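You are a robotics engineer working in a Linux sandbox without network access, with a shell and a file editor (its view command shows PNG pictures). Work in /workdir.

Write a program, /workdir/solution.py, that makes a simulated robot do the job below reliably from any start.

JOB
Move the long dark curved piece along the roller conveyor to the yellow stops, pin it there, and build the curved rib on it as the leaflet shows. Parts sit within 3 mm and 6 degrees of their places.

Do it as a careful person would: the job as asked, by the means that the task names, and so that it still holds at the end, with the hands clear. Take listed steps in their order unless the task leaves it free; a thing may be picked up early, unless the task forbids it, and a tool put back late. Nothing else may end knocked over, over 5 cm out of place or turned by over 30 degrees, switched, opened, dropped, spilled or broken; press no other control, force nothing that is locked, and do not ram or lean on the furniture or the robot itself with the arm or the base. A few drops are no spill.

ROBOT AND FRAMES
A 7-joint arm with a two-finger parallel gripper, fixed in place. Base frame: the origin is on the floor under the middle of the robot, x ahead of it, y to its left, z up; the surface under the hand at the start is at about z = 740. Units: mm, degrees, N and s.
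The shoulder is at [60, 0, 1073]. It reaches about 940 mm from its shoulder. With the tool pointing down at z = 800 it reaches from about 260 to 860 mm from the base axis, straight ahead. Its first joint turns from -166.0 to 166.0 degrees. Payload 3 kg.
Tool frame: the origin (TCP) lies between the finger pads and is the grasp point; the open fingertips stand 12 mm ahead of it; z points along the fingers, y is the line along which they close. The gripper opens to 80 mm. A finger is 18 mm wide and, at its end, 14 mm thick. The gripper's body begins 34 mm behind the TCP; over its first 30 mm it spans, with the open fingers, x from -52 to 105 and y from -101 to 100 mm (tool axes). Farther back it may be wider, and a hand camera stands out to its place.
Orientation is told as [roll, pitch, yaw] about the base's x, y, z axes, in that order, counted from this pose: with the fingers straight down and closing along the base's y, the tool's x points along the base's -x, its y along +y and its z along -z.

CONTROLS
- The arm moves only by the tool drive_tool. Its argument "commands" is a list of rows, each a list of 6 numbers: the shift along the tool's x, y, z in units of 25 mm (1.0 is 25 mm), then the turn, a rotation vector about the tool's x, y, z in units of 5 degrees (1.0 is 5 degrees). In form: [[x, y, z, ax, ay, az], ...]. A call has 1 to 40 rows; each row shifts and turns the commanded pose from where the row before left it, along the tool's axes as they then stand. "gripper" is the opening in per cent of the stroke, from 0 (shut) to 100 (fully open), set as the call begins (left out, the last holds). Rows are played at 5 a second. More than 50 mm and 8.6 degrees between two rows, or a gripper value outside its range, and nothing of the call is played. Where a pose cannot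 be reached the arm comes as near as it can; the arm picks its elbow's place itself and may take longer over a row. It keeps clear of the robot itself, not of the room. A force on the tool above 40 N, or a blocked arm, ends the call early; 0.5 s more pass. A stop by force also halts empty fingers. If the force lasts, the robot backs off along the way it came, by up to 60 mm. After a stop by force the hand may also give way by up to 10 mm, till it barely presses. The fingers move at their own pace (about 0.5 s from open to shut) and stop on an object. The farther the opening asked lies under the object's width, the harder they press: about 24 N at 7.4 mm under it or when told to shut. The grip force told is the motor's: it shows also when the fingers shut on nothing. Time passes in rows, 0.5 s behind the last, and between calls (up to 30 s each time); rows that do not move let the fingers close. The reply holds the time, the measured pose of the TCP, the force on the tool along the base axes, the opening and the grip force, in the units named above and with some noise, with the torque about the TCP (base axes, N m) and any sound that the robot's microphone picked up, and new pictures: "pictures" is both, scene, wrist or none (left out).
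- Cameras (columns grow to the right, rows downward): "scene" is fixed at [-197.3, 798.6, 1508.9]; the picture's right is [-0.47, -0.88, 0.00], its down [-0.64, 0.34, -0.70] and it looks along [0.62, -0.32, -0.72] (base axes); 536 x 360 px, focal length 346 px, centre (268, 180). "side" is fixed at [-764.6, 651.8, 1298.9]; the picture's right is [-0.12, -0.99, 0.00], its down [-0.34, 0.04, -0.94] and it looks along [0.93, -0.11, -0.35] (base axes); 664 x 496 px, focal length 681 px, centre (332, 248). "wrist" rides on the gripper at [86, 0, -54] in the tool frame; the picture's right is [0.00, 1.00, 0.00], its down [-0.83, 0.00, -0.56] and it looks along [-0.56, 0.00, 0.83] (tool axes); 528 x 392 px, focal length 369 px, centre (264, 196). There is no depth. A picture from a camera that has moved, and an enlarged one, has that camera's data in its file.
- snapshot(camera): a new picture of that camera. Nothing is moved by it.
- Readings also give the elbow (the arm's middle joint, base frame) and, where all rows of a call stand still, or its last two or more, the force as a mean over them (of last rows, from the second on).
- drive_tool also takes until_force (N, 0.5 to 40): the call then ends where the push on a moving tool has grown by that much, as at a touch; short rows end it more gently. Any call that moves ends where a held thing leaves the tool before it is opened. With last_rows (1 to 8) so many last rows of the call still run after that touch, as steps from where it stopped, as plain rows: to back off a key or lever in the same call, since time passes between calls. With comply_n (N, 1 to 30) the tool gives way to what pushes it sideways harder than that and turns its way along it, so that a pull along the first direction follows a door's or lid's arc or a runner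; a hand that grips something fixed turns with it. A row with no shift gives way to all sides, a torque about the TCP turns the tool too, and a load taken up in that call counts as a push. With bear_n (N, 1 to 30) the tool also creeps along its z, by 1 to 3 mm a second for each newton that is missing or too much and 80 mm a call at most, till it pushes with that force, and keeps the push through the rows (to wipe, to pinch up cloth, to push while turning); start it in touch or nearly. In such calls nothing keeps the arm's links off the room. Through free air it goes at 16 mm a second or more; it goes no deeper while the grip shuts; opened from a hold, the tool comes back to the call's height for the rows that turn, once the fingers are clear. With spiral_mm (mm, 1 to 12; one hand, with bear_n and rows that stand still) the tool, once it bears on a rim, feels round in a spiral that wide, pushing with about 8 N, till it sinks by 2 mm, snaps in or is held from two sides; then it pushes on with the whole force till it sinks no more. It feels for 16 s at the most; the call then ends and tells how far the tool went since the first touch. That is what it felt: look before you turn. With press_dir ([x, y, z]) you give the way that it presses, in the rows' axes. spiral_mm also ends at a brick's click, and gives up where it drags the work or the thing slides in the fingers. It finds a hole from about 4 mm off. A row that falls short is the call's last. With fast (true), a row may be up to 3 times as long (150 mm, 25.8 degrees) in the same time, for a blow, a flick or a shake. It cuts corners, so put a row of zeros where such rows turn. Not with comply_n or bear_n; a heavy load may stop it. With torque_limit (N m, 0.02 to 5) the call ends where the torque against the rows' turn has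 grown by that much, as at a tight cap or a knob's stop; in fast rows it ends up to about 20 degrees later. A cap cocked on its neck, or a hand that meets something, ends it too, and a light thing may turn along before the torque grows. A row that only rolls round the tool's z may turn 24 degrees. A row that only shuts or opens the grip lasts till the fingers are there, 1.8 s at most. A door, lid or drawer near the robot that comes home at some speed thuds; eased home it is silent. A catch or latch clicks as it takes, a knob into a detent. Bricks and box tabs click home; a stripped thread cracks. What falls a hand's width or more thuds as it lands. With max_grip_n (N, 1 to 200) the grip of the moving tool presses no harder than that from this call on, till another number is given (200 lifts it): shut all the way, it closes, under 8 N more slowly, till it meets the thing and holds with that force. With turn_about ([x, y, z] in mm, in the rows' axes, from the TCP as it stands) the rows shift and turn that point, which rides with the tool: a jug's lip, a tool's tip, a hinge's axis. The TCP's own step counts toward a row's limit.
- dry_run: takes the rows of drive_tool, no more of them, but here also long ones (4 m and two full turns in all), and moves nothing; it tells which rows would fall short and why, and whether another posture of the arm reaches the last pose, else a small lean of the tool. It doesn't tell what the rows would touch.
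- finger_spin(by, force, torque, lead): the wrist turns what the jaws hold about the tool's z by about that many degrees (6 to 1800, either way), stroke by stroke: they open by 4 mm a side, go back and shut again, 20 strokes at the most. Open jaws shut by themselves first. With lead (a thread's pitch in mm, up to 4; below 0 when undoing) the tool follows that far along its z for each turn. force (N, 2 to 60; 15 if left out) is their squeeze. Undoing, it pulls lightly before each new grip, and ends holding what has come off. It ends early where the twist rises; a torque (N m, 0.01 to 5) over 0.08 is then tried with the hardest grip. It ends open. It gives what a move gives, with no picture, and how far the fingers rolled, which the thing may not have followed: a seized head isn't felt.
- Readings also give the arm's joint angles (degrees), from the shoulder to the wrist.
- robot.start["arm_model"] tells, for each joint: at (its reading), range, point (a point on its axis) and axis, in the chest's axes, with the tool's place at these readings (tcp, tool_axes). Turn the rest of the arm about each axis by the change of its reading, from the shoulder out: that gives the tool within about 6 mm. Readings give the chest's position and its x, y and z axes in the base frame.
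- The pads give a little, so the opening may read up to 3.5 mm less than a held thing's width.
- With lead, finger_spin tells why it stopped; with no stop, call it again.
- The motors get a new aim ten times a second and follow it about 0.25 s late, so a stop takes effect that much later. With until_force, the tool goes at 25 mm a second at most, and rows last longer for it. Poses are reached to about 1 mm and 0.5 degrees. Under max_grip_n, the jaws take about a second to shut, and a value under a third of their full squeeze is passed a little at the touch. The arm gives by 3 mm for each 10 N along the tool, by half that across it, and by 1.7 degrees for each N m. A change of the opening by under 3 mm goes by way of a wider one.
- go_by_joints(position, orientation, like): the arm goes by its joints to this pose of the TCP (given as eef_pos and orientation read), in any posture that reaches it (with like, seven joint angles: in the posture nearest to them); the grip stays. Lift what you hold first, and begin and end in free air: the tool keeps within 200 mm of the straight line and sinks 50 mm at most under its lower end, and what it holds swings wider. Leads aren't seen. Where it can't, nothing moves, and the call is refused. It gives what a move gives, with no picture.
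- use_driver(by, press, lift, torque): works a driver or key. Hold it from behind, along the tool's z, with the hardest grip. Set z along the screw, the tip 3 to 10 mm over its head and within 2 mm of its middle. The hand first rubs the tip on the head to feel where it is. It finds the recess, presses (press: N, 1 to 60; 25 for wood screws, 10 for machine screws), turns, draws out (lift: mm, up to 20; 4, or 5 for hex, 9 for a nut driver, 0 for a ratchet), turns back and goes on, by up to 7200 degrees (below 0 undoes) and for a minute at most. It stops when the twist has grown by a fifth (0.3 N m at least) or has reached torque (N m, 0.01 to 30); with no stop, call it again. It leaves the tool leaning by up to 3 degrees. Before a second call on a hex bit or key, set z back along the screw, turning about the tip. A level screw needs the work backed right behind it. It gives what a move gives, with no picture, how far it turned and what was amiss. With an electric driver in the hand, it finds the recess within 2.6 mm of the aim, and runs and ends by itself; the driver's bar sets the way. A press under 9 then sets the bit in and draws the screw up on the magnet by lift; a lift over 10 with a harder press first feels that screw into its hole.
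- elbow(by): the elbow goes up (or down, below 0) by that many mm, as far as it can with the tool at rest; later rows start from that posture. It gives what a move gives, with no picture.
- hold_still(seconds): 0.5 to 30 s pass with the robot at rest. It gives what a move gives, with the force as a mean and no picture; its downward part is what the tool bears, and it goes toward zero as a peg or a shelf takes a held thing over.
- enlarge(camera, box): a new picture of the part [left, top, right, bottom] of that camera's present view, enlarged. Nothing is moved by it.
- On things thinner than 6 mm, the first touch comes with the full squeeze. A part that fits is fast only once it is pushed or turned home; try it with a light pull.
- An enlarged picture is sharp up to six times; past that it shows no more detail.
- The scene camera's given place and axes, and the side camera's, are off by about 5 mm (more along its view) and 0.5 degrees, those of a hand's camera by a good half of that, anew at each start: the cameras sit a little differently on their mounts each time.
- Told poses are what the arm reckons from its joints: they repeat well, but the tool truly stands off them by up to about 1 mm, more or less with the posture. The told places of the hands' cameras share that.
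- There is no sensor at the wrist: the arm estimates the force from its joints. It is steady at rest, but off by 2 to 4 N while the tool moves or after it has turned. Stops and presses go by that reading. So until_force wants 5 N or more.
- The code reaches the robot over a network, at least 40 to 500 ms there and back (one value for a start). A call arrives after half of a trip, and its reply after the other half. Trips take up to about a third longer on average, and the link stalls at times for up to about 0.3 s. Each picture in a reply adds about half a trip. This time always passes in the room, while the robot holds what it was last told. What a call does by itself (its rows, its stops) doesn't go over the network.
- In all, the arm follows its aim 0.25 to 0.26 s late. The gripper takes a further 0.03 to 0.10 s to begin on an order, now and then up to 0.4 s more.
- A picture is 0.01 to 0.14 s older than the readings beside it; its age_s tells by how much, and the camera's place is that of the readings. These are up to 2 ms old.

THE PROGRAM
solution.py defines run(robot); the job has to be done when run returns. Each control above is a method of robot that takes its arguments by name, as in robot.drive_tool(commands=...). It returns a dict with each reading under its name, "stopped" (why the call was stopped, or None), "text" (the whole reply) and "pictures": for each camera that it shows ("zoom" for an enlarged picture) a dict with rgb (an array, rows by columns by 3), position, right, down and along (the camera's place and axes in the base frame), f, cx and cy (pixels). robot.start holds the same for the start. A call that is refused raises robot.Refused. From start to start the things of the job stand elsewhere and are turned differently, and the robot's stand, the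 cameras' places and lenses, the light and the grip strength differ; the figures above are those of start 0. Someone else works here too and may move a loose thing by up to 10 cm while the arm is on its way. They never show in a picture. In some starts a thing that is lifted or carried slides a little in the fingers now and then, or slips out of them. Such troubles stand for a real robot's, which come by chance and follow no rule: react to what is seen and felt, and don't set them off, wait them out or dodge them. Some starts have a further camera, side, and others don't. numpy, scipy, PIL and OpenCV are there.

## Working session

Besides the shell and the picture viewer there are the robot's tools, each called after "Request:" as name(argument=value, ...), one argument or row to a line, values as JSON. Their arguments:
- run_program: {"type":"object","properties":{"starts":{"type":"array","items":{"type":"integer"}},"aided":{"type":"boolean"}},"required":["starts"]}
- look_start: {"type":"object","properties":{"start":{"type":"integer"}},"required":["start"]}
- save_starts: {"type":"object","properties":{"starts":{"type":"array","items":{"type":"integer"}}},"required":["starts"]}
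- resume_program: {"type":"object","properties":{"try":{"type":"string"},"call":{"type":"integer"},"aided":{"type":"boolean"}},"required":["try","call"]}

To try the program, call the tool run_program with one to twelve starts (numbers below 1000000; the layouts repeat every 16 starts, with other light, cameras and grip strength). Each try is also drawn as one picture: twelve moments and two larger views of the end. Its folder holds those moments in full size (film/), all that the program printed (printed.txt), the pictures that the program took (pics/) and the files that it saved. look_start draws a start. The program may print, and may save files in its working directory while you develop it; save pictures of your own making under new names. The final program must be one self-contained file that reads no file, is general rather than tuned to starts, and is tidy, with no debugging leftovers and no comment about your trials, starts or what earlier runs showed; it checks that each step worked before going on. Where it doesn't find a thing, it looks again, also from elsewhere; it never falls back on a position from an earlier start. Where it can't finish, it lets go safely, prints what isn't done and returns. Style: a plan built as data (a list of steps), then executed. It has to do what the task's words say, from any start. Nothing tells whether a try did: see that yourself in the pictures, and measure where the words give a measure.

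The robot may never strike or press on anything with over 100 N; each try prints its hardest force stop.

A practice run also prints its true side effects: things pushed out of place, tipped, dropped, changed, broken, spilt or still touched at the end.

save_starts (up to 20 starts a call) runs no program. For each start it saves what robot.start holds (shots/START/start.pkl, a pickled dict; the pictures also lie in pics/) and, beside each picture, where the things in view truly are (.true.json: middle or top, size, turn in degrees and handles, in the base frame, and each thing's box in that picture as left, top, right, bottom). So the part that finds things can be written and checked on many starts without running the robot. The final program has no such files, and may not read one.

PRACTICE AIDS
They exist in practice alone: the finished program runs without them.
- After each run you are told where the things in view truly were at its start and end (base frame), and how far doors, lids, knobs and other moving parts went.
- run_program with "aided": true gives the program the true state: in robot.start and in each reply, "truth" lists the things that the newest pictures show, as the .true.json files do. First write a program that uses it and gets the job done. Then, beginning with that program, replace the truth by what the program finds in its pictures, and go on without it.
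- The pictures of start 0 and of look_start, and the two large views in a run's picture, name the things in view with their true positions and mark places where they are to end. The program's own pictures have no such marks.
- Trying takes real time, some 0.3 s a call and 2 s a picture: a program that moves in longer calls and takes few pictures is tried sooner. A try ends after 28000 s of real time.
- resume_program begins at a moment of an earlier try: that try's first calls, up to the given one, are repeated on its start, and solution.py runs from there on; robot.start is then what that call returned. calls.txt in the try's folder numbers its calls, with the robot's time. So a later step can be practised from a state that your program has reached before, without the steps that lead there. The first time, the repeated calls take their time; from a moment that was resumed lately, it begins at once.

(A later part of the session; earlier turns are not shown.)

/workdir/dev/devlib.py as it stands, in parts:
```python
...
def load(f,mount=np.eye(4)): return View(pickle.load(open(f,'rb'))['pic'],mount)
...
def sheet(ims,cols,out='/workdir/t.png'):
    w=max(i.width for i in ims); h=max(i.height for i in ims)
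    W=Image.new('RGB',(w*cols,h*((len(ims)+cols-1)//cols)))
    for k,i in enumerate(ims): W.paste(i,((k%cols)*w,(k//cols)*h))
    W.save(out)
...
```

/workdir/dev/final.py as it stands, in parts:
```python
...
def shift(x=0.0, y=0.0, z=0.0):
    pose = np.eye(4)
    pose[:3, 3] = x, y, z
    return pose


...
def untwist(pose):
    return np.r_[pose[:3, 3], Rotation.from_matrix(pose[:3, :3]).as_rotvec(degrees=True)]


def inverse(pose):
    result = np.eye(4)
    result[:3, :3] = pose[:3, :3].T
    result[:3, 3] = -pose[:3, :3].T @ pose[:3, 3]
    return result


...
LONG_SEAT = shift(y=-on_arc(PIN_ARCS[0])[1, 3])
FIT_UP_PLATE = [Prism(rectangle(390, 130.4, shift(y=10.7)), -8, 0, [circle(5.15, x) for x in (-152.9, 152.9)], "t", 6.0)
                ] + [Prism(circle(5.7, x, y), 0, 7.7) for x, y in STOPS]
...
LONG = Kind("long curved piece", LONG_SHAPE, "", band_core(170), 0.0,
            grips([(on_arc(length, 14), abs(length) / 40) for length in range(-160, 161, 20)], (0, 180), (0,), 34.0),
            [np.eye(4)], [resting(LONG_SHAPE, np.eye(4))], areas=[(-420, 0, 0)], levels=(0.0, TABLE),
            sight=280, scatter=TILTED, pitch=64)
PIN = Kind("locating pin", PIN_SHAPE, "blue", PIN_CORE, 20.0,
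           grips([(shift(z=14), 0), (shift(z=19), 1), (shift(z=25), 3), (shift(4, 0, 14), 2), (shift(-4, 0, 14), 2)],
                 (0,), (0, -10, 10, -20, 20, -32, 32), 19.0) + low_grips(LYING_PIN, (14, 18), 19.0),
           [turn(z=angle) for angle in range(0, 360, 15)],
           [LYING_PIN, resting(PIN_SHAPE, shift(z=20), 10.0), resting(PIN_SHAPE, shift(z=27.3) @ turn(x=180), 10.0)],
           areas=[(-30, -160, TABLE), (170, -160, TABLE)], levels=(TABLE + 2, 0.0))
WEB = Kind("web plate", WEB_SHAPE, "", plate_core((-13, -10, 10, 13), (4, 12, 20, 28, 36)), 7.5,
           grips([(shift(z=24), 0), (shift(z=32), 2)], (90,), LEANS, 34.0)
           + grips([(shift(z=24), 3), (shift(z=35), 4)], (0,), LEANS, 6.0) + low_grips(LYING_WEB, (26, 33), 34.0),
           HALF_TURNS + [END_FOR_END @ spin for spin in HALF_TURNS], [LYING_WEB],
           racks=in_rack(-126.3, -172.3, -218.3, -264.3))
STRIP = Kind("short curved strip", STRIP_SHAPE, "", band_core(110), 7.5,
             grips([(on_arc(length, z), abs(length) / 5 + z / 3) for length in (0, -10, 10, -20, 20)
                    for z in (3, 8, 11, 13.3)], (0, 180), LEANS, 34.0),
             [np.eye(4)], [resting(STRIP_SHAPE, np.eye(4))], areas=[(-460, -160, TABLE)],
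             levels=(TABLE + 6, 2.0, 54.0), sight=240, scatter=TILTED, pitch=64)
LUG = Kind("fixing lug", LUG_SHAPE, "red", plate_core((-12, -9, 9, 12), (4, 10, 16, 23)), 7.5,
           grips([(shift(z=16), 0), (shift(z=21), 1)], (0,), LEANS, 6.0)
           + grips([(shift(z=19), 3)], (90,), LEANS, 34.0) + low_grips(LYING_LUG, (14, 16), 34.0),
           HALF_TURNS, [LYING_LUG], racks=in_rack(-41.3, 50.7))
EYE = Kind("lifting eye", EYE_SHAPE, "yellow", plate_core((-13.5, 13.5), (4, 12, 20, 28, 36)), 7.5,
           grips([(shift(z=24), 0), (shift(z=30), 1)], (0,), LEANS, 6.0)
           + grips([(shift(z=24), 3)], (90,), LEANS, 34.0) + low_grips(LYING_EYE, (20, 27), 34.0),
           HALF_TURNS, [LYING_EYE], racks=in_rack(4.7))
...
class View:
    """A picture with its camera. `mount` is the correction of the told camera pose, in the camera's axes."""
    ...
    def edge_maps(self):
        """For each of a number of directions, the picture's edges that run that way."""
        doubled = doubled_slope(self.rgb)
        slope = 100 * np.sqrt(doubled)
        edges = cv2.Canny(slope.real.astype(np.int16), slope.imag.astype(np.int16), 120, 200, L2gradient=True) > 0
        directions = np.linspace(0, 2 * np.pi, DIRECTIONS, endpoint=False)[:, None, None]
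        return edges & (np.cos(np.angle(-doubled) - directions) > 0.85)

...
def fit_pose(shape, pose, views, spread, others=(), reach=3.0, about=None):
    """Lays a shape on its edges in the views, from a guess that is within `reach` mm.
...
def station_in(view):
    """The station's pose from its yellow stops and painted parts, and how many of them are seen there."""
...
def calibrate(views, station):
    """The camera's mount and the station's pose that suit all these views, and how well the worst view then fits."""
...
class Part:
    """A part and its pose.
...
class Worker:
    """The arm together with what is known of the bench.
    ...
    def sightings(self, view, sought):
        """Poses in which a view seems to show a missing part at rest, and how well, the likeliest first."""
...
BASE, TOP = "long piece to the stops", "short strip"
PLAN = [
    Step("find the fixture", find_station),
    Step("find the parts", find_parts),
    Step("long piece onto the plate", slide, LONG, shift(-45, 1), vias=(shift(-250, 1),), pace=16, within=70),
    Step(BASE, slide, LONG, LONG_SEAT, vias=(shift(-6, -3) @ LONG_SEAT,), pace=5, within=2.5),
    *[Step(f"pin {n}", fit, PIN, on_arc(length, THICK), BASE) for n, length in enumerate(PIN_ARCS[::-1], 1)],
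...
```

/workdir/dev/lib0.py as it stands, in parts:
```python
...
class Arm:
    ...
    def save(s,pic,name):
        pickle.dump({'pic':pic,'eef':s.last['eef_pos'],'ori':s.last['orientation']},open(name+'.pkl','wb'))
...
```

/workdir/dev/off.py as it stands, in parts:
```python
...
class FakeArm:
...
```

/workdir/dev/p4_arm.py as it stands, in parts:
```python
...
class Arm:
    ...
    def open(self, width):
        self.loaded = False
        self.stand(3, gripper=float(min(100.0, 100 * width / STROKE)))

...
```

```bash
cd /workdir; cat dev/p4_arm.py; cat dev/build.sh; cat dev/tail.py; cat dev/res.py; cat dev/show.py dev/off.py
```

```text
# ---------------------------------------------------------------- the arm

ROW_UNITS = np.array([25, 25, 25, 5, 5, 5])
MOST_ROWS = 40
STROKE = 80.0


class Trouble(Exception):
    """Something did not go as it should."""


def stretch(tool):
    """How far the upper arm and the forearm have to span for this pose of the tool."""
    wrist = tool[:3, 3] - 207 * tool[:3, 2] - SHOULDER
    along = wrist @ tool[:3, 2]
    return np.hypot(along, np.sqrt(wrist @ wrist - along ** 2) - 88)


def lean_and_yaw(tool):
    """The tool's lean as a rotation vector, and its yaw from the direction that points away from the robot."""
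    lean = unit(np.cross(tool[:3, 2], UP)) * angle_between(-tool[:3, 2], UP)
    yaw = heading((turn(*-lean) @ tool @ DOWN)[:3, 0]) - heading(tool[:3, 3] - SHOULDER)
    return lean, (yaw + 135) % 360 - 135


def strain(tool):
    """How awkward a pose of the tool is for the arm; infinite where it is out of reach."""
    span, lean, yaw = stretch(tool), angle_between(-tool[:3, 2], UP), lean_and_yaw(tool)[1]
    if not 230 < span < 714 or abs(yaw - 45) > 150 or lean > 65:
        return np.inf
    return max(0.0, span - 690) / 8 + ((yaw - 20) / 90) ** 2 * (1 + (lean / 35) ** 2) + (lean / 45) ** 4


def way(start, end, step):
    """Poses on the straight way to `end`, in steps that one row can take; the yaw stays in the wrist's range."""
    ends = []
    for tool in (start, end):
        lean, yaw = lean_and_yaw(tool)
        ends.append(np.r_[tool[:3, 3], lean, yaw + heading(tool[:3, 3] - SHOULDER)])
    change = ends[1] - ends[0]
    count = int(max(np.linalg.norm(change[:3]) / step, (np.linalg.norm(change[3:6]) + abs(change[6])) / 8)) + 1
    return [twist(state[:6]) @ turn(z=state[6]) @ DOWN for state in np.linspace(*ends, count + 1)[1:]]


def arch(heights):
    """The indices at which a string bends that is drawn taut over these evenly spaced heights."""
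    bends = [0]
    while (last := bends[-1]) < len(heights) - 1:
        slopes = (heights[last + 1:] - heights[last]) / np.arange(1, len(heights) - last)
        bends.append(last + 1 + np.flatnonzero(slopes > slopes.max() - 0.05)[-1])
    return bends


class Arm:
    """The robot's controls in terms of poses. `pose` is where the tool is, `aim` where it was told to be."""

    def __init__(self, robot):
        self.robot = robot
        self.mount = np.eye(4)
        self.loaded = False
        self.read(robot.start)
        self.aim = self.pose

    def read(self, reply):
        """Takes in a reply; fingers that have shut under a load have lost it."""
        self.pose = shift(*reply["eef_pos"])
        self.pose[:3, :3] = Rotation.from_euler("xyz", reply["orientation"], degrees=True).as_matrix() @ DOWN[:3, :3]
        self.width, self.force, self.stopped = reply["width"], np.array(reply["force"]), reply["stopped"]
        self.elbow_swing = abs(reply["joint angles"][2])
        if self.loaded and self.width < 2:
            self.loaded, self.aim = False, self.pose
            raise Trouble("the part has slipped out of the hand")
        return reply

    def route(self, targets, step):
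        """Poses that lead straight to each target in turn, with a short rest at each."""
        return [pose for start, end in zip((self.aim,) + targets, targets) for pose in way(start, end, step) + [end]]

    def rows(self, poses):
        return [(untwist(inverse(a) @ b) / ROW_UNITS).tolist() for a, b in zip([self.aim] + poses, poses)]

    def reaches(self, *targets):
        """Whether the arm could go through these poses; nothing moves."""
        poses = self.route(targets, 40.0)
        poses = poses[::-(len(poses) // MOST_ROWS + 1)][::-1]
        return "would fall short" not in self.robot.dry_run(commands=self.rows(poses))["text"]

    def move(self, *targets, step=40.0, **options):
        """Goes through these poses until something stops it."""
        poses = self.route(targets, step)
        for first in range(0, len(poses), MOST_ROWS):
            leg = poses[first:first + MOST_ROWS]
            reply = self.read(self.robot.drive_tool(commands=self.rows(leg), **options))
            if self.stopped or "out of reach" in reply["text"]:
                self.aim = self.pose
                return
            self.aim = leg[-1]

    def go(self, *targets, **options):
        """A move through free air; it has to arrive. What it misses by tells where the aim truly lies."""
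        self.move(*targets, **options)
        if not self.stopped and max(apart(self.pose, targets[-1])) > 2.5 and np.linalg.norm(self.force) < 8:
            self.aim = self.pose
            self.move(targets[-1], **options)
        if self.stopped or max(apart(self.pose, targets[-1])) > 2.5:
            raise Trouble(f"the arm did not arrive ({self.stopped or 'blocked or out of reach'})")
        self.aim = self.aim @ twist(0.25 * untwist(inverse(self.aim) @ self.pose))

    def lower(self, level, force):
        """Goes straight down to a level, or until it meets that force."""
        target = raised(self.aim, level - self.aim[2, 3])
        self.move(target, step=2.0, until_force=force)
        if self.stopped:
            self.aim = raised(target, self.pose[2, 3] - level)

    def skim(self, level):
        """Goes straight down to a level, or to just above what it touches first."""
        self.lower(level, 7.0)
        if self.stopped:
            self.move(raised(self.aim, 1.0))

    def seat(self, level, spiral, force):
        """Presses down, feeling round for the hole with that spiral and force; tells whether the level is reached."""
        self.lower(level - 12, 14.0)
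        if self.pose[2, 3] > level + 1.5:
            self.stand(2, bear_n=force, spiral_mm=spiral, press_dir=(-self.pose[2, :3]).tolist())
            self.aim = self.pose
        if self.pose[2, 3] > level + 1.5:
            self.lower(level - 12, 20.0 - force)
        return self.pose[2, 3] < level + 2

    def raise_elbow(self):
        """Brings up an elbow that has swung far to the side."""
        if self.elbow_swing > 35:
            self.read(self.robot.elbow(by=80))
            self.aim = self.pose

    def stand(self, rows=1, **options):
        return self.read(self.robot.drive_tool(commands=[[0.0] * 6] * rows, **options))

    def open(self, width):
        self.loaded = False
        self.stand(3, gripper=float(min(100.0, 100 * width / STROKE)))

    def look(self):
        return View(self.stand(pictures="wrist")["pictures"]["wrist"], self.mount, self.width)
#!/bin/bash
cd /workdir/dev
cat p1_geometry.py p2_drawing.py p3_vision.py p4_arm.py p5_job.py > final.py
if [ "$1" = final ]; then cp final.py ../solution.py; else cat final.py tail.py $@ > ../solution.py; fi
python3 -c "import sys; sys.path.insert(0,'/workdir'); import solution" && wc -l final.py


# ================================================================ development only
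import pickle as _pk, time as _time, traceback as _tb
np.set_printoptions(precision=2, suppress=True, linewidth=200)
_D = {"fits": [], "views": [], "calls": [], "states": [], "w": None}
_SHAPES = {id(v): k for k, v in list(globals().items()) if k.endswith("_SHAPE") or k in ("FIT_UP_PLATE", "FINGER", "FURNITURE", "FIXED")}
_name = lambda shape: _SHAPES.get(id(shape), "FIXED")
def _rel(p):
    w = _D["w"]
    return untwist(p if w is None or w.station is None else inverse(w.station) @ p)
_view_init = View.__init__
def _vi(self, picture, *a, **k):
    _view_init(self, picture, *a, **k); self.n = len(_D["views"]); self.args = a
    _D["views"].append(({k: v for k, v in picture.items()}, a))
View.__init__ = _vi
_fit = fit_pose
def fit_pose(shape, pose, views, spread, others=(), reach=3.0, about=None, **k):
    out = _fit(shape, pose, views, spread, others, reach, about, **k)
    _D["fits"].append(dict(shape=_name(shape), guess=pose, views=[v.n for v in views], cams=[v.pose for v in views], spread=spread,
                           others=[(_name(s), p) for s, p in others], reach=reach, about=about, pose=out[0], support=out[1]))
    if not _D.get("quiet"): print(f"   fit#{len(_D['fits'])-1} {_name(shape)} v{[v.n for v in views]} sup {out[1]:.2f} at {_rel(out[0])} moved {untwist(inverse(pose if about is None else about) @ out[0] @ inverse(pose) @ (pose if about is None else about))}")
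    return out
_read = Arm.read
def _rd(self, reply):
    _D["ncalls"] += 1
    try: r = _read(self, reply)
    except Trouble:
        _D["calls"].append({k: v for k, v in reply.items() if k != "pictures"})
        print(f"  c{len(_D['calls'])-1} t{reply['t']:.0f} {_rel(self.pose)[:3]} SLIPPED", (self.stopped or "")[:20]); raise
    _D["calls"].append({k: v for k, v in reply.items() if k != "pictures"})
    extra = [l for l in reply["text"].splitlines() if not l.startswith(("t:", "eef", "orient", "force", "torque", "width", "finger_f", "joint", "elbow", "chest", "mean force", "stopped in row", "picture", "wrist"))]
    lean, yaw = lean_and_yaw(self.pose)
    extra = [l for l in extra if not l.startswith(("truth", "true", "stops so", "joints allow"))]
    print(f"  c{len(_D['calls'])-1} t{reply['t']:.0f} {_rel(self.pose)[:3]} lean {np.linalg.norm(lean):.1f} yaw {yaw:.1f} st {stretch(self.pose):.0f} w {self.width} f {self.force}", (self.stopped or "")[:50], " ".join(extra)[:200])
    return r
Arm.read = _rd
_winit = Worker.__init__
def _wi(self, robot):
    _D["w"] = None; _winit(self, robot); _D["w"] = self
Worker.__init__ = _wi
def _state(w):
    return dict(call=_D["ncalls"], mount=w.arm.mount, station=w.station, parts=[(p.kind.name, p.pose) for p in w.parts],
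                missing=[(p.kind.name, p.pose) for p in w.missing], places=[list(p.places) for p in w.parts + w.missing], overview=[v.n for v in w.overview], done={k: p and w.parts.index(p) for k, p in w.done.items()})
_D["ncalls"] = -1
_reaches = Arm.reaches
def _rc(self, *t):
    ok = _reaches(self, *t); _D["ncalls"] += 1
    if not ok: print("   dry_run: short")
    return ok
Arm.reaches = _rc
_grasp = Worker.grasp
def _gr(self, part, grip):
    print(f"   GRASP {part.kind.name} at {_rel(part.pose)} grip {untwist(grip.tool @ DOWN)} w {grip.width:.1f} cost {grip.cost:.1f} play {grip.play} feel {grip.feel}")
    return _grasp(self, part, grip)
Worker.grasp = _gr
_examine = Worker.examine
def _ex(self, sought, guess, views):
    n = len(_D["views"]); st = _state(self); out = _examine(self, sought, guess, views)
    _D.setdefault("exams", []).append(dict(kind=sought.kind.name, hint=sought.pose, guess=guess, far=[v.n for v in views], views=list(range(n, len(_D["views"]))), out=out, state=st, call=len(_D["calls"]) - 1))
    tr = [t for c in _D["calls"][-6:] for t in c.get("truth") or [] if t["name"][-5:] == sought.kind.name[-5:]]
    mid = apply(out[0], (sought.kind.skin.max(0) + sought.kind.skin.min(0)) / 2)
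    t = min(tr, key=lambda t: np.linalg.norm(t["centre"] - mid)) if tr else None
    print(f"   EXAM#{len(_D['exams'])-1} {sought.kind.name} guess {_rel(guess)[:3].round()} -> {_rel(out[0]).round()} tilt {angle_between(out[0][:3, 2], UP):.0f} sup {out[1]:.2f} views {len(_D['views']) - n}", t and f"true err {np.linalg.norm(t['centre'] - mid):.1f} tilt {t['tilt']}")
    return out
Worker.examine = _ex
_sight = Worker.sightings
def _sg(self, view, sought):
    _D["quiet"] = True; out = _sight(self, view, sought); _D["quiet"] = False
    _D.setdefault("sights", []).append(dict(kind=sought.kind.name, hint=sought.pose, view=view.n, out=out, state=_state(self), call=len(_D["calls"]) - 1))
    print(f"   SIGHT#{len(_D['sights'])-1} {sought.kind.name} v{view.n}:", [(_rel(p)[:3].round().tolist(), round(s, 2)) for p, s in out[:4]], f"cpu {_time.process_time():.0f}")
    return out
Worker.sightings = _sg
_survey0 = Worker.survey
def _sv(self):
    out = _survey0(self); _D.setdefault("surveys", []).append(dict(views=[v.n for v in out], state=_state(self))); print("   SURVEY", [v.n for v in out])
    return out
Worker.survey = _sv
def _wrap(action):
    def act(worker, step):
        _D["states"].append((step.name, _state(worker)))
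        print(f"== {step.name} (call {_D['ncalls']}, cpu {_time.process_time():.0f})")
        try:
            return action(worker, step)
        except Trouble as t:
            print("!! trouble:", t); _D.setdefault("troubles", []).append(f"{step.name}: {t}"); raise
        finally:
            if action.__name__ == "find_station" and worker.station is not None:
                print("   mount", untwist(worker.arm.mount), "station", untwist(worker.station))
    return act
for _s in PLAN: _s.action = _wrap(_s.action)
_run = run
def run(robot):
    try:
        _run(robot)
    except Exception:
        print(_tb.format_exc())
    finally:
        _w, _D["w"] = _D["w"], None
        _pk.dump(_D, open("log.pkl", "wb"))
        print("." + " " * 2300 + ".")
        print("SLIPS", [t.split(":")[0] for t in _D.get("troubles", []) if "slipped" in t], "TROUBLES", [t[:70] for t in _D.get("troubles", []) if "slipped" not in t], "LEFT", [s.name for s in PLAN if s.name not in _w.done], "cpu", round(_time.process_time()), "calls", len(_D["calls"]), "views", len(_D["views"]))
_push = Worker.push
def _ps(self, part):
    print("   GRASP-PUSH", part.kind.name, part.jams); return _push(self, part)
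Worker.push = _ps
"""res.py run 'step name' [nth] -> x_res.py with the state at that step; prints the call to resume from"""
import sys
from show import *
D=logof(sys.argv[1]); st=[s for n,s in D['states'] if n==sys.argv[2]][int(sys.argv[3]) if len(sys.argv)>3 else 0]
pickle.dump((st,[D['views'][n] for n in st['overview']]),open('/workdir/dev/res.pkl','wb'))
open('x_res.py','w').write("""
_KINDS={k.name:k for k in KINDS}
_wi0=Worker.__init__
def _wi1(self,robot):
    st,ov=_pk.loads(__import__('zlib').decompress(__import__('base64').b64decode(%r)))
    _D["ncalls"]=st['call']-1
    _wi0(self,robot); self.arm.mount=st['mount']; self.station=st['station']
    self.parts=[Part(_KINDS[k],p) for k,p in st['parts']]; self.missing=[Part(_KINDS[k],p) for k,p in st['missing']]
    for p,pl in zip(self.parts+self.missing,st['places']): p.places=list(pl)
    self.overview=[View(p,*a) for p,a in ov]
    self.done={k:None if i is None else self.parts[i] for k,i in st['done'].items()}
Worker.__init__=_wi1
"""%__import__('base64').b64encode(__import__('zlib').compress(open('/workdir/dev/res.pkl','rb').read())))
print('call',st['call'])
"""show.py run cols scale fit#... : overlays of logged fits (prefix v for plain views)"""
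import sys
from devlib import *
FIXED=FURNITURE+FIT_UP_PLATE
def logof(run):
    import glob
    return pickle.load(open(sorted(glob.glob(f'/workdir/runs/{run}*/log.pkl'),key=len)[0],'rb'))
def viewof(D,n,cam=None):
    pic,a=D['views'][n]; v=View(pic,*a)
    if cam is not None: v.pose=cam
    return v
def fitof(D,k):
    f=D['fits'][k]; vs=[viewof(D,n,c) for n,c in zip(f['views'],f['cams'])]
    return f,vs,globals()[f['shape']],[(globals()[s],p) for s,p in f['others']]
if __name__=='__main__':
    D=logof(sys.argv[1]); sc=float(sys.argv[3]); ims=[]
    for a in sys.argv[4:]:
        if a[0]=='v': ims.append(overlay(viewof(D,int(a[1:])),[],sc,.85)); continue
        f,vs,shape,oth=fitof(D,int(a))
        for v in vs: ims.append(overlay(v,[(shape,f['pose'],oth+v.fingers)],sc,.85))
    sheet(ims,int(sys.argv[2]))
"""offline Worker from a logged state"""
from show import *
import glob
for _f in ('p4_arm.py','p5_job.py'): exec(open('/workdir/dev/'+_f).read())
np.set_printoptions(precision=1,suppress=True,linewidth=200)
KN={k.name:k for k in KINDS}
class FakeArm:
    width=80.0
    def reaches(self,*t): return True
def worker(D,st):
    w=Worker.__new__(Worker); w.arm=FakeArm(); w.arm.mount=st['mount']; w.station=st['station']; w.held=w.in_hand=None
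    w.parts=[Part(KN[k],p) for k,p in st['parts']]; w.missing=[Part(KN[k],p) for k,p in st['missing']]
    for p,pl in zip(w.parts+w.missing,st.get('places',[])): p.places=list(pl)
    w.overview=[viewof(D,n) for n in st.get('overview',[])]
    w.done={k:None if i is None else w.parts[i] for k,i in st['done'].items()}
    return w
```

```bash
cd /workdir; awk '$2>440 && $2<720' runs/042_start64/calls.txt | head -150 | awk '{printf "%s:%s:%s  ", $1,$2,$4} END {print ""}'; ls runs/042_start64/pics | grep png | awk '{printf "%s ", $1}' | cut -c1-3000; cat dev/devlib.py; cat dev/x_strip.py; cat dev/p1_geometry.py | head -120
```

```text
205:440.5:drive_tool  206:444.0:drive_tool  207:445.0:drive_tool  208:448.3:drive_tool  209:451.7:drive_tool  210:453.3:drive_tool  211:455.0:drive_tool  212:456.0:drive_tool  213:456.6:dry_run  214:460.5:drive_tool  215:462.1:drive_tool  216:463.1:drive_tool  217:463.7:dry_run  218:465.6:drive_tool  219:466.6:drive_tool  220:467.2:dry_run  221:468.8:drive_tool  222:469.9:drive_tool  223:471.0:dry_run  224:472.7:drive_tool  225:476.9:drive_tool  226:478.0:drive_tool  227:479.4:drive_tool  228:484.5:drive_tool  229:486.1:drive_tool  230:487.6:drive_tool  231:488.0:dry_run  232:490.2:drive_tool  233:492.1:drive_tool  234:495.8:drive_tool  235:497.0:drive_tool  236:498.9:drive_tool  237:499.9:drive_tool  238:502.0:drive_tool  239:503.1:drive_tool  240:505.5:drive_tool  241:506.5:drive_tool  242:509.0:drive_tool  243:510.1:drive_tool  244:512.5:drive_tool  245:513.6:drive_tool  246:516.4:drive_tool  247:517.5:drive_tool  248:519.4:dry_run  249:523.0:drive_tool  250:524.1:drive_tool  251:525.1:dry_run  252:526.9:drive_tool  253:529.4:drive_tool  254:530.4:drive_tool  255:531.9:drive_tool  256:537.2:drive_tool  257:538.8:drive_tool  258:540.2:drive_tool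  259:540.6:dry_run  260:543.9:drive_tool  261:547.6:drive_tool  262:548.6:drive_tool  263:552.1:drive_tool  264:554.0:drive_tool  265:558.2:drive_tool  266:560.1:drive_tool  267:561.1:drive_tool  268:563.2:drive_tool  269:564.2:drive_tool  270:566.7:drive_tool  271:567.7:drive_tool  272:570.2:drive_tool  273:571.2:drive_tool  274:573.7:drive_tool  275:574.8:drive_tool  276:577.6:drive_tool  277:578.6:drive_tool  278:605.7:dry_run  279:607.7:drive_tool  280:608.8:drive_tool  281:612.7:dry_run  282:616.1:drive_tool  283:617.2:drive_tool  284:621.2:dry_run  285:626.7:drive_tool  286:627.7:drive_tool  287:632.2:dry_run  288:635.5:drive_tool  289:636.5:drive_tool  290:637.5:dry_run  291:640.4:drive_tool  292:641.4:drive_tool  293:641.9:dry_run  294:646.4:drive_tool  295:647.5:drive_tool  296:653.1:dry_run  297:656.2:drive_tool  298:657.2:drive_tool  299:658.2:dry_run  300:661.1:drive_tool  301:662.1:drive_tool  302:662.7:dry_run  303:667.1:drive_tool  304:668.2:drive_tool  305:673.8:dry_run  306:676.6:drive_tool  307:677.7:drive_tool  308:678.6:dry_run  309:681.5:drive_tool  310:682.6:drive_tool  311:683.1:dry_run  312:687.6:drive_tool  313:688.6:drive_tool  314:694.3:dry_run  315:697.2:drive_tool  316:698.2:drive_tool  317:699.2:dry_run  318:702.0:drive_tool  319:703.1:drive_tool  320:703.6:dry_run  321:708.1:drive_tool  322:709.2:drive_tool  323:714.6:dry_run  324:717.9:drive_tool  325:718.9:drive_tool  326:719.8:dry_run  
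000_scene.png 000_side.png 000_wrist.png 003_wrist.png 007_wrist.png 011_wrist.png 014_wrist.png 018_wrist.png 021_wrist.png 025_wrist.png 029_wrist.png 033_wrist.png 037_wrist.png 040_wrist.png 044_wrist.png 048_wrist.png 052_wrist.png 056_wrist.png 060_wrist.png 064_wrist.png 069_wrist.png 079_wrist.png 084_wrist.png 089_wrist.png 098_wrist.png 102_wrist.png 108_wrist.png 115_wrist.png 121_wrist.png 126_wrist.png 133_wrist.png 139_wrist.png 146_wrist.png 154_wrist.png 159_wrist.png 166_wrist.png 176_wrist.png 179_wrist.png 181_wrist.png 183_wrist.png 185_wrist.png 187_wrist.png 191_wrist.png 194_wrist.png 197_wrist.png 203_wrist.png 210_wrist.png 217_wrist.png 222_wrist.png 229_wrist.png 234_wrist.png 239_wrist.png 245_wrist.png 251_wrist.png 255_wrist.png 258_wrist.png 261_wrist.png 266_wrist.png 277_wrist.png 279_wrist.png 282_wrist.png 284_wrist.png 286_wrist.png 288_wrist.png 291_wrist.png 295_wrist.png 304_wrist.png 310_wrist.png 312_wrist.png 314_wrist.png 316_wrist.png 318_wrist.png 320_wrist.png 324_wrist.png 327_wrist.png 330_wrist.png 333_wrist.png 337_wrist.png 340_wrist.png 343_wrist.png 346_wrist.png 349_wrist.png 353_wrist.png 356_wrist.png 359_wrist.png 362_wrist.png 365_wrist.png 368_wrist.png 372_wrist.png 375_wrist.png 378_wrist.png 380_wrist.png 382_wrist.png 384_wrist.png 386_wrist.png 389_wrist.png 391_wrist.png 394_wrist.png 398_wrist.png 401_wrist.png 404_wrist.png 407_wrist.png 410_wrist.png 414_wrist.png 417_wrist.png 420_wrist.png 423_wrist.png 426_wrist.png 429_wrist.png 431_wrist.png 434_wrist.png 436_wrist.png 438_wrist.png 440_wrist.png 442_wrist.png 445_wrist.png 449_wrist.png 452_wrist.png 455_wrist.png 458_wrist.png 461_wrist.png 464_wrist.png 468_wrist.png 471_wrist.png 473_wrist.png 475_wrist.png 477_wrist.png 479_wrist.png 481_wrist.png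 483_wrist.png 487_wrist.png 490_wrist.png 494_wrist.png 497_wrist.png 500_wrist.png 503_wrist.png 506_wrist.png 510_wrist.png 514_wrist.png 516_wrist.png 518_wrist.png 520_wrist.png 522_wrist.png 524_wrist.png 526_wrist.png 530_wrist.png 533_wrist.png 537_wrist.png 540_wrist.png 543_wrist.png 546_wrist.png 548_wrist.png 550_wrist.png 552_wrist.png 555_wrist.png 557_wrist.png 559_wrist.png 562_wrist.png 565_wrist.png 569_wrist.png 573_wrist.png 576_wrist.png 579_wrist.png 582_wrist.png 585_wrist.png 588_wrist.png 591_wrist.png 594_wrist.png 597_wrist.png 
import pickle,os
from PIL import Image, ImageDraw
_d=os.path.dirname(os.path.abspath(__file__))
for _f in ('p1_geometry.py','p2_drawing.py','p3_vision.py'):
    if os.path.exists(_d+'/'+_f): exec(open(_d+'/'+_f).read())
def load(f,mount=np.eye(4)): return View(pickle.load(open(f,'rb'))['pic'],mount)
def overlay(view,items,scale=2,gamma=.7):
    im=Image.fromarray((255*(view.rgb/255)**gamma).astype(np.uint8)).resize(tuple(int(x*scale) for x in view.size),Image.BICUBIC); dr=ImageDraw.Draw(im)
    for shape,pose,others in items:
        p,t=visible_edges(view,shape,pose,others)
        for q in view.project(apply(pose,p))*scale: dr.rectangle([q[0]-1,q[1]-1,q[0],q[1]],fill=(255,0,255))
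    return im
def sheet(ims,cols,out='/workdir/t.png'):
    w=max(i.width for i in ims); h=max(i.height for i in ims)
    W=Image.new('RGB',(w*cols,h*((len(ims)+cols-1)//cols)))
    for k,i in enumerate(ims): W.paste(i,((k%cols)*w,(k//cols)*h))
    W.save(out)
def bundle(build,x0,spread,reaches,verbose=True):
    """build(x)-> list of (view,camera,shape,pose,others); shapes may change with x (same topology)."""
    from scipy.optimize import least_squares
    x=np.array(x0,float); x0=x.copy(); spread=np.array(spread,float)
    for reach in reaches:
        M=[]
        for view,cam,shape,pose,others in build(x):
            view.pose=cam
            E=np.vstack([p.edges for p in shape]); p,t=visible_edges(view,shape,pose,others)
            from scipy.spatial import cKDTree
            if len(p)==0: M.append(None); continue
            idx=cKDTree(E[:,:6]).query(np.c_[p,t])[1]
            M.append((idx,len(E))+match_edges(view,apply(pose,p),t@pose[:3,:3].T,reach))
        def res(x):
            out=[]
            for (view,cam,shape,pose,_),m in zip(build(x),M):
                if m is None: continue
                E=np.vstack([p.edges for p in shape])
                if len(E)!=m[1]: return None
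                out.append(((view.project(apply(pose,E[m[0],:3]),cam)-m[2])*m[3]).sum(1))
            return np.concatenate(out)
        w=np.concatenate([m[4] for m in M if m]); e=res(x); J=[]
        for k in range(len(x)):
            for h in (1e-3,-1e-3):
                r=res(x+h*np.eye(len(x))[k])
                if r is not None: J.append((r-e)/h); break
        J=np.array(J).T
        for sc in (.6,.35,.2,.2):
            tr=w/(1+(e/max(sc*reach,.4))**2)**2
            H=(J.T*tr)@J+np.diag(spread**-2); st=np.linalg.solve(H,-(J.T*tr)@e-(x-x0)/spread**2); x+=st; e=e+J@st
    if verbose: print('n',len(e),'support',np.mean((w>0)&(abs(e)<.9)).round(3),'med',np.median(abs(e[w>0])).round(3))
    return x

# development only: drop the strip several times, stop when it is fitted
_DROP["p"] = 1.0; _DROP["left"] = 3
_tr0 = Worker.travel
def _tr1(self, target):
    if self.held and self.held.kind is STRIP and _DROP["left"] > 0 and _D.get("final"):
        _DROP["left"] -= 1; _DROP["seen"].clear(); _D["final"] = False
        return _tr0(self, target)
    return _travel(self, target)
Worker.travel = _tr1
_pu0 = Worker.pick_up
def _pu1(self, *a):
    _D["final"] = False; _pu0(self, *a); _D["final"] = True
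Worker.pick_up = _pu1
del PLAN[[s.name for s in PLAN].index(TOP) + 1:]
_DROP["far"] = 0.8
_DROP["most"] = 10
"""Builds the curved rib: slides the long piece to the stops, pins it, then fits webs, strip, lugs and eye.

The plan is the list PLAN at the end. Parts are located by laying the edges of their drawings on the wrist camera's
pictures. A step that goes wrong raises Trouble; the hand is then emptied, lost parts are looked for again, and the
first step that is not done is taken up anew.

Units are mm, degrees and N. A pose is a 4 x 4 matrix in the base frame unless its name says otherwise.
"""
import collections
import copy
import functools
import itertools
from dataclasses import dataclass, field, replace

import cv2
import numpy as np
from scipy import ndimage
from scipy.optimize import least_squares
from scipy.spatial.transform import Rotation


# ---------------------------------------------------------------- poses

UP = np.array([0.0, 0.0, 1.0])


def turn(x=0.0, y=0.0, z=0.0):
    """The pose that turns by a rotation vector."""
    pose = np.eye(4)
    pose[:3, :3] = cv2.Rodrigues(np.radians(np.array([x, y, z], float)))[0]
    return pose


def shift(x=0.0, y=0.0, z=0.0):
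    pose = np.eye(4)
    pose[:3, 3] = x, y, z
    return pose


def twist(six):
    """The pose for a shift and a rotation vector; untwist gives them back."""
    return shift(*six[:3]) @ turn(*six[3:])


def untwist(pose):
    return np.r_[pose[:3, 3], Rotation.from_matrix(pose[:3, :3]).as_rotvec(degrees=True)]


def inverse(pose):
    result = np.eye(4)
    result[:3, :3] = pose[:3, :3].T
    result[:3, 3] = -pose[:3, :3].T @ pose[:3, 3]
    return result


def apply(pose, points):
    return np.asarray(points, float) @ pose[:3, :3].T + pose[:3, 3]


def apply_each(poses, points):
    """The points as each of many poses places them."""
    return points @ poses[..., :3, :3].swapaxes(-1, -2) + poses[..., None, :3, 3]


def unit(vectors):
    return vectors / np.maximum(np.linalg.norm(vectors, axis=-1, keepdims=True), 1e-9)


def heading(vector):
    """A vector's direction as seen from above."""
    return np.degrees(np.arctan2(vector[1], vector[0]))


def angle_between(a, b):
    return np.degrees(np.arccos(np.clip(unit(a) @ unit(b), -1, 1)))


def levelled(pose):
    """The pose with its z set upright."""
    return shift(*pose[:3, 3]) @ turn(z=heading(pose[:3, 0]))


def raised(pose, height):
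    return shift(z=height) @ pose


def apart(a, b):
    """Distance and angle between two poses."""
    six = untwist(inverse(a) @ b)
    return np.linalg.norm(six[:3]), np.linalg.norm(six[3:])


# ---------------------------------------------------------------- shapes

def rectangle(width, height, at=np.eye(4)):
    corners = np.array([[-1, -1, 0], [1, -1, 0], [1, 1, 0], [-1, 1, 0]]) * [width / 2, height / 2, 0]
    return apply(at, corners)[:, :2]


def arc(radius, start, end, x=0.0, y=0.0, count=25):
    angles = np.radians(np.linspace(start, end, count))
    return np.c_[x + radius * np.cos(angles), y + radius * np.sin(angles)]


def circle(radius, x=0.0, y=0.0):
    return arc(radius, 0, 360, x, y, 37)[:-1]


class Box:
    """A block that is only in the way; a shape is a list of boxes and prisms."""
    edges = np.zeros((0, 13))
    frame = np.eye(4)

    def __init__(self, x0, x1, y0, y1, z0, z1):
        self.low, self.high = np.array([x0, y0, z0], float), np.array([x1, y1, z1], float)

    def holds(self, point):
        return np.all((self.low < point) & (point < self.high))

    def crossing(self, eye, points):
```

```bash
cd /workdir; python3 -c "
from PIL import Image, ImageDraw
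import numpy as np
n=['266','277','279','291','295','304','314','316','324','327','330','333']
W=Image.new('RGB',(528*4,392*3))
for k,i in enumerate(n):
    im=Image.open(f'runs/042_start64/pics/{i}_wrist.png').convert('RGB'); im=Image.fromarray((255*(np.asarray(im)/255)**.8).astype('uint8')); ImageDraw.Draw(im).text((5,5),i,fill=(255,0,0))
    W.paste(im,((k%4)*528,(k//4)*392))
W.save('t.png')"
```

```text
(no output)
```

View /workdir/t.png

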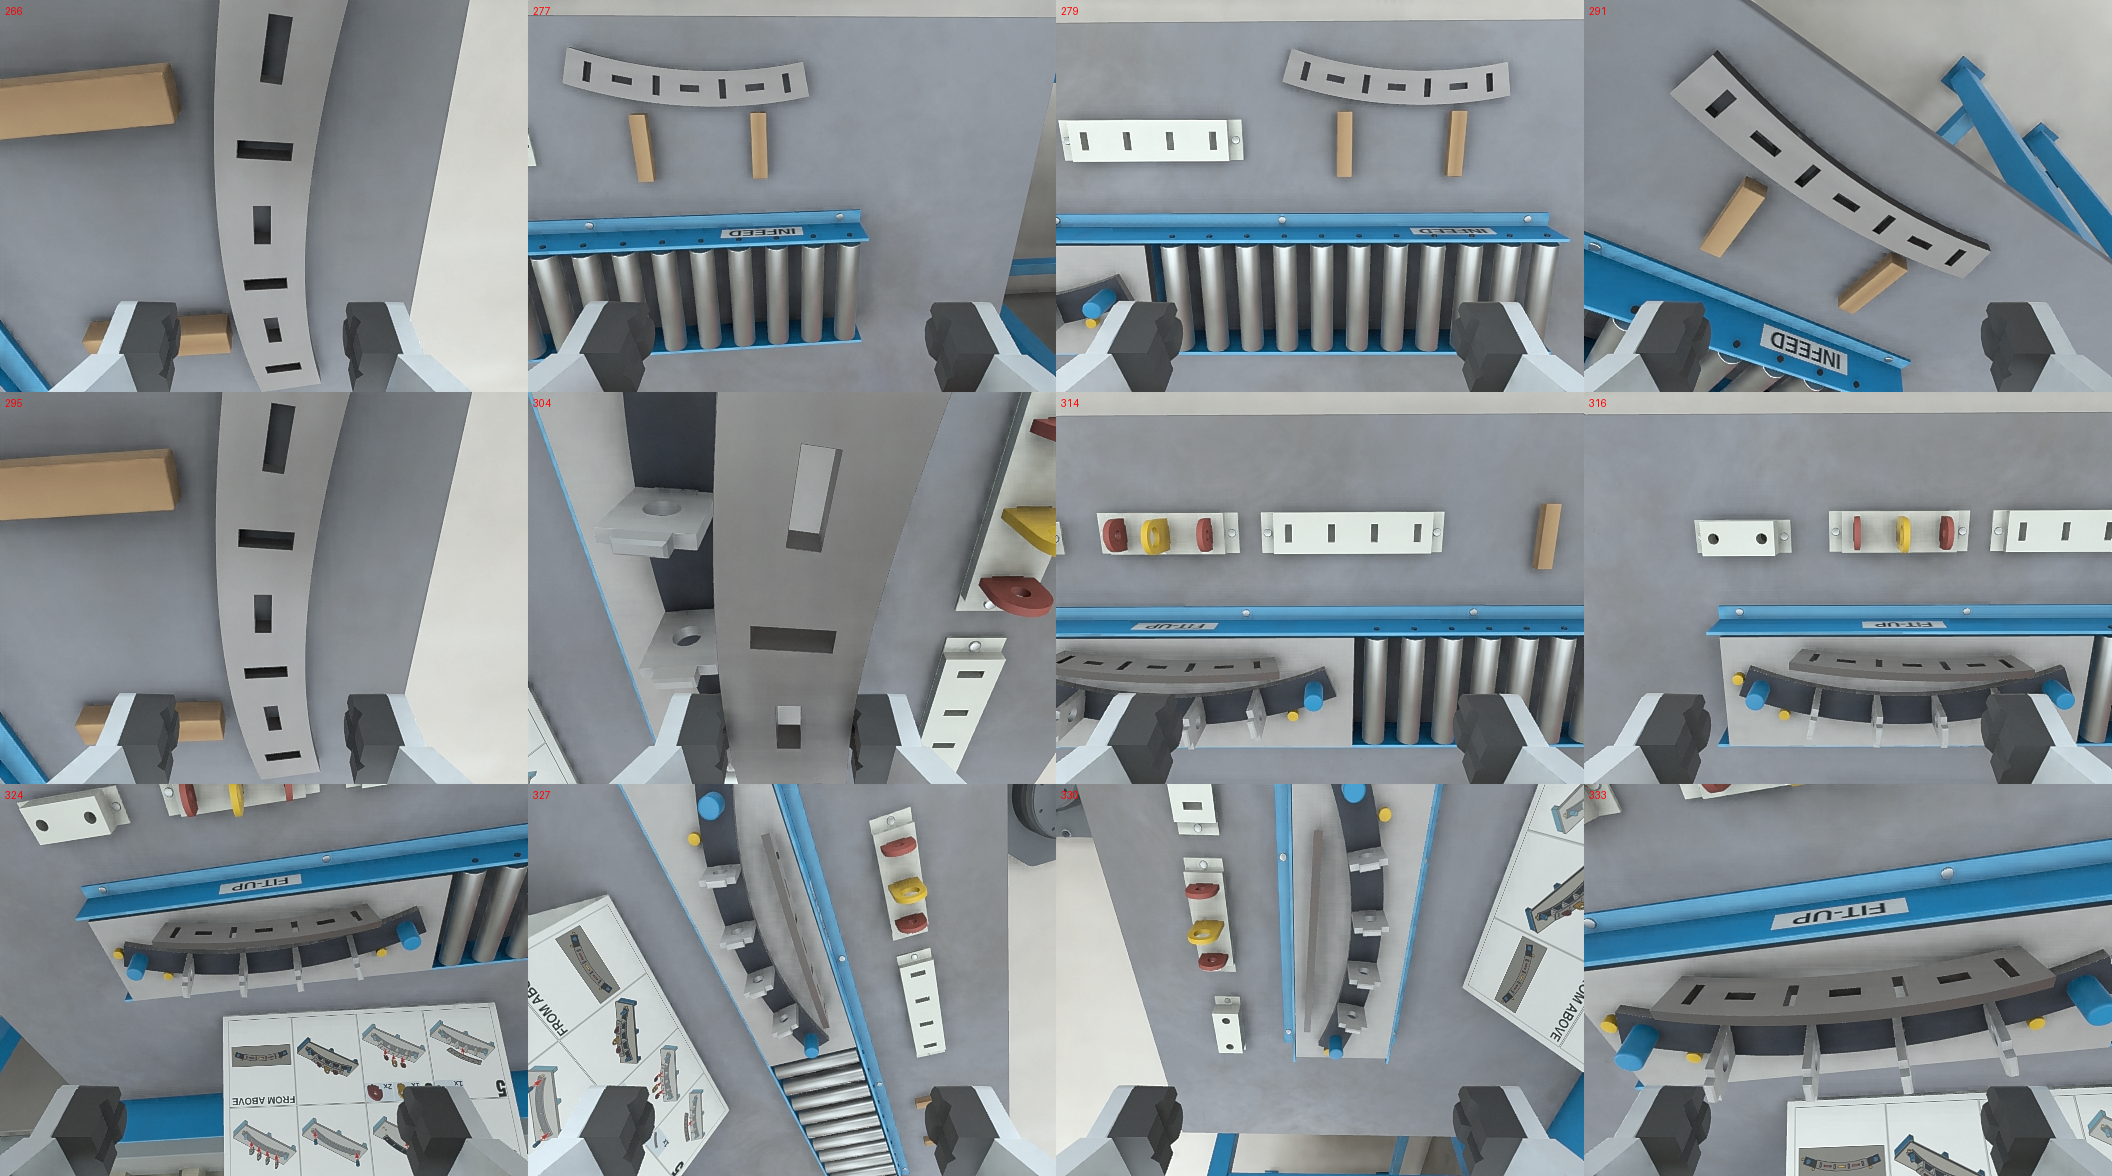

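```bash
cd /workdir; cat dev/x_drop.py; cat dev/ev.sh; cat dev/judge.py; cat dev/edit.py; ls runs | tail -70 | tr '\n' ' '; ls runs/*/log.pkl | tail -30 | tr '\n' ' '; cat runs/042_start64/pics/029_wrist.json; nproc
```

```text
# development only: let go of the part somewhere on its way
import os as _os
_DROP = dict(p=0.5, seen=set(), rng=np.random.default_rng(int.from_bytes(_os.urandom(4), "little")))
_travel = Worker.travel
def _tr(self, target):
    rng = _DROP["rng"]
    if not self.held or id(self.held) in _DROP["seen"]:
        return _travel(self, target)
    _DROP["seen"].add(id(self.held))
    if rng.random() > _DROP["p"]:
        return _travel(self, target)
    arm, got = self.arm, []
    arm.go = lambda *t, **k: got.append(t)
    try: _travel(self, target)
    finally: del arm.go
    poses = arm.route(got[0], 10.0)
    k = int(rng.integers(1, len(poses))) if rng.random() < _DROP.get("far", 0.4) else int(rng.integers(1, min(12, len(poses))))
    arm.go(*poses[2:k:3], poses[k] @ twist(rng.normal(size=6) * [1.5, 1.5, 0, 2, 3, 2]), step=30.0)
    print("   FORCED DROP", self.held.kind.name, _rel(arm.pose)[:3])
    _D.setdefault("drops", []).append((self.held.kind.name, _rel(arm.pose)[:3].round().tolist(), len(_D["calls"])))
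    arm.stand(2, gripper=min(100.0, (arm.width + 14) / 0.8))
    arm.stand(3, gripper=0.0)
    arm.stand(3, gripper=0.0)
    print("   (still held)")
    return _travel(self, target)
Worker.travel = _tr
def _run(robot):
    worker, tries, skipped = Worker(robot), collections.Counter(), set()
    while left := [step for step in PLAN if step.name not in worker.done and step.name not in skipped and (not step.host or step.host in worker.done)]:
        step = left[0]
        tries[step.name] += 1
        if tries[step.name] > _DROP.get("most", 5):
            print("SKIP", step.name); skipped.add(step.name); worker.missing = []
            if step.kind is not None:
                odd = [p for p in worker.parts if p.kind is step.kind and p not in worker.done.values() and not p.sits_at(p.places[0])]
                for k, p in enumerate(odd): worker.done[f"dummy {step.name} {k}"] = p
            continue
        try:
            placed = step.action(worker, step)
            worker.done[step.name] = placed
        except (Trouble, robot.Refused) as trouble:
            print(f"{step.name}: {trouble}")
            if "nowhere" in str(trouble): tries[step.name] += 5
            worker.recover()
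#!/bin/bash
# ev.sh run_start [from] : events only
grep -h "^==\|!!\|EXAM\|GRASP\|FORCED\|SKIP\|SLIPPED\|clearing\|dry_run\|Traceback\|Error" /workdir/runs/$1/printed.txt | sed -n "/${2:-==}/,/${3:-XXXX}/p" | sed -e 's/  */ /g' -e 's/\. / /g' -e 's/\.\]/]/g' -e 's/\(\.[0-9]\)[0-9]/\1/g' | uniq -c | sed 's/^ *1 //' | cut -c1-190
"""judge.py run : events per start"""
import sys,glob,re,collections
for r in sorted(glob.glob('/workdir/runs/%s_*'%sys.argv[1]),key=lambda r:int(r.split('start')[-1])):
    T=open(r+'/printed.txt').read()
    tr=[l for l in T.splitlines() if re.match(r'^(find|long piece|pin \d|web \d|check the|short strip|lug \d|lifting eye|clearing|Not done|Traceback)',l)]
    print(r.split('/')[-1],'BUILT' if 'The rib is built' in T else 'FAILED',[l[:60] for l in tr])
def sub(f,a,b,n=1):
    s=open(f).read(); assert s.count(a)>=1,(f,a); open(f,'w').write(s.replace(a,b) if n==0 else s.replace(a,b,n))
def cut(f,a,b,new=''):
    s=open(f).read(); i=s.index(a); j=s.index(b,i) if b else len(s); open(f,'w').write(s[:i]+new+s[j:])
019_start5 019_start6 019_start9 020_start10 021_start10 022_start1 022_start11 022_start2 022_start3 022_start4 022_start7 022_start8 022_start9 023_start1 024_start2 024_start9 025_start0 025_start11 025_start13 025_start3 025_start7 025_start8 026_start4 026_start9 028_start7 028_start9 029_start7 030_start7 031_start7 032_start16 032_start21 032_start22 032_start25 032_start26 032_start28 032_start29 032_start30 033_start33 033_start39 033_start40 033_start41 033_start42 033_start43 034_start0 034_start12 034_start3 034_start9 035_start50 035_start51 035_start52 035_start53 035_start54 035_start55 035_start56 035_start57 036_start53 037_start53 038_start53 039_start53 040_start53 041_start53 041_start9 042_start58 042_start59 042_start60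 042_start61 042_start62 042_start63 042_start64 042_start65 runs/025_start7/log.pkl runs/025_start8/log.pkl runs/026_start4/log.pkl runs/026_start9/log.pkl runs/028_start7/log.pkl runs/028_start9/log.pkl runs/029_start7/log.pkl runs/030_start7/log.pkl runs/031_start7/log.pkl runs/032_start16/log.pkl runs/032_start21/log.pkl runs/032_start22/log.pkl runs/032_start25/log.pkl runs/032_start26/log.pkl runs/032_start28/log.pkl runs/032_start29/log.pkl runs/032_start30/log.pkl runs/033_start33/log.pkl runs/033_start39/log.pkl runs/033_start40/log.pkl runs/033_start41/log.pkl runs/033_start42/log.pkl runs/033_start43/log.pkl runs/034_start0/log.pkl runs/034_start12/log.pkl runs/034_start3/log.pkl runs/034_start9/log.pkl runs/036_start53/log.pkl runs/041_start53/log.pkl runs/041_start9/log.pkl {"position": [90.5, 631.4, 1131.1], "right": [-0.7036, 0.706, 0.081], "down": [0.6831, 0.6405, 0.3509], "along": [0.1959, 0.3022, -0.9329], "f": 368.9, "cx": 264.0, "cy": 196.0, "age_s": 0.074}2
```

```bash
cd /workdir/dev; mkdir -p old6; cp p*.py final.py old6/; cat > s64.py <<'E'
"""state of 042_start64 after the second slip, from its pictures"""
from off import *
import json
R='/workdir/runs/042_start64/pics/'
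def pic(n):
    d=json.load(open(R+f'{n:03d}_wrist.json')); d['rgb']=np.asarray(Image.open(R+f'{n:03d}_wrist.png').convert('RGB')); return d
def state():
    views=[View(pic(n)) for n in (3,7,11,14,18,21,25)]
    st,_=station_in(views[0]); st,_=fit_pose(FIT_UP_PLATE, st, [views[0]], (8, 8, 8, 0, 0, 2), reach=10.0)
    mount,station,worst=calibrate(views,st)
    w=Worker.__new__(Worker); w.arm=FakeArm(); w.arm.mount=mount; w.station=station; w.held=w.in_hand=None
    w.overview=[View(pic(n),mount) for n in (29,33,37,40,44,48)]
    base=station@LONG_SEAT; w.done={'find the fixture':None,'find the parts':None}
    lg=Part(LONG,base); w.parts=[lg]; w.done['long piece onto the plate']=lg; w.done[BASE]=lg
    w.missing=[Part(LONG,station@shift(*LONG.areas[0])),Part(STRIP,station@shift(*STRIP.areas[0]))]
    firsts=[max((s for v in w.overview[:2] for s in w.sightings(v,m)),key=lambda p:p[1])[0] for m in w.missing]
    lg.places=[firsts[0]]
    racks=list(WEB.racks); pins=[shift(158,-155,-24),shift(192,-155,-24)]
    for s in PLAN:
        if s.kind in (PIN,WEB):
            p=Part(s.kind,base@s.seat,[station@(racks if s.kind is WEB else pins).pop(),base@s.seat]); w.parts.append(p); w.done[s.name]=p
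    w.done['check the pins and webs']=None
    w.parts+=[Part(k,station@r,[station@r]) for k in (LUG,EYE) for r in k.racks]
    w.missing=[Part(STRIP,station@shift(0,-40,48),[firsts[1],base@shift(z=48)])]
    return w
if __name__=='__main__':
    w=state(); print(untwist(w.station),untwist(w.arm.mount),[untwist(inverse(w.station)@p) for p in (w.parts[0].places[0],w.missing[0].places[0])])
    views=[View(pic(n),w.arm.mount) for n in (310,312,314,316,318,320)]
    news=w.news(views); ims=[]
    for v in news:
        a=(255*(v.rgb/255).clip(0,1)**.8).astype(np.uint8); a[v.edge_maps.any(0)]=(255,0,255); ims.append(Image.fromarray(a))
    sheet(ims,3)
E
python3 s64.py
```

```text
[633.2 426.5 787.9   0.    0.  -45.1] [ 0.8  0.6 -2.3  0.4 -0.2  0. ] [array([-429.9,   14. ,    1.4,   -0.1,   -0.3,   -0.2]), array([-458. , -211.5,  -46.9,    4.2,   -0.3,   -5. ])]
```

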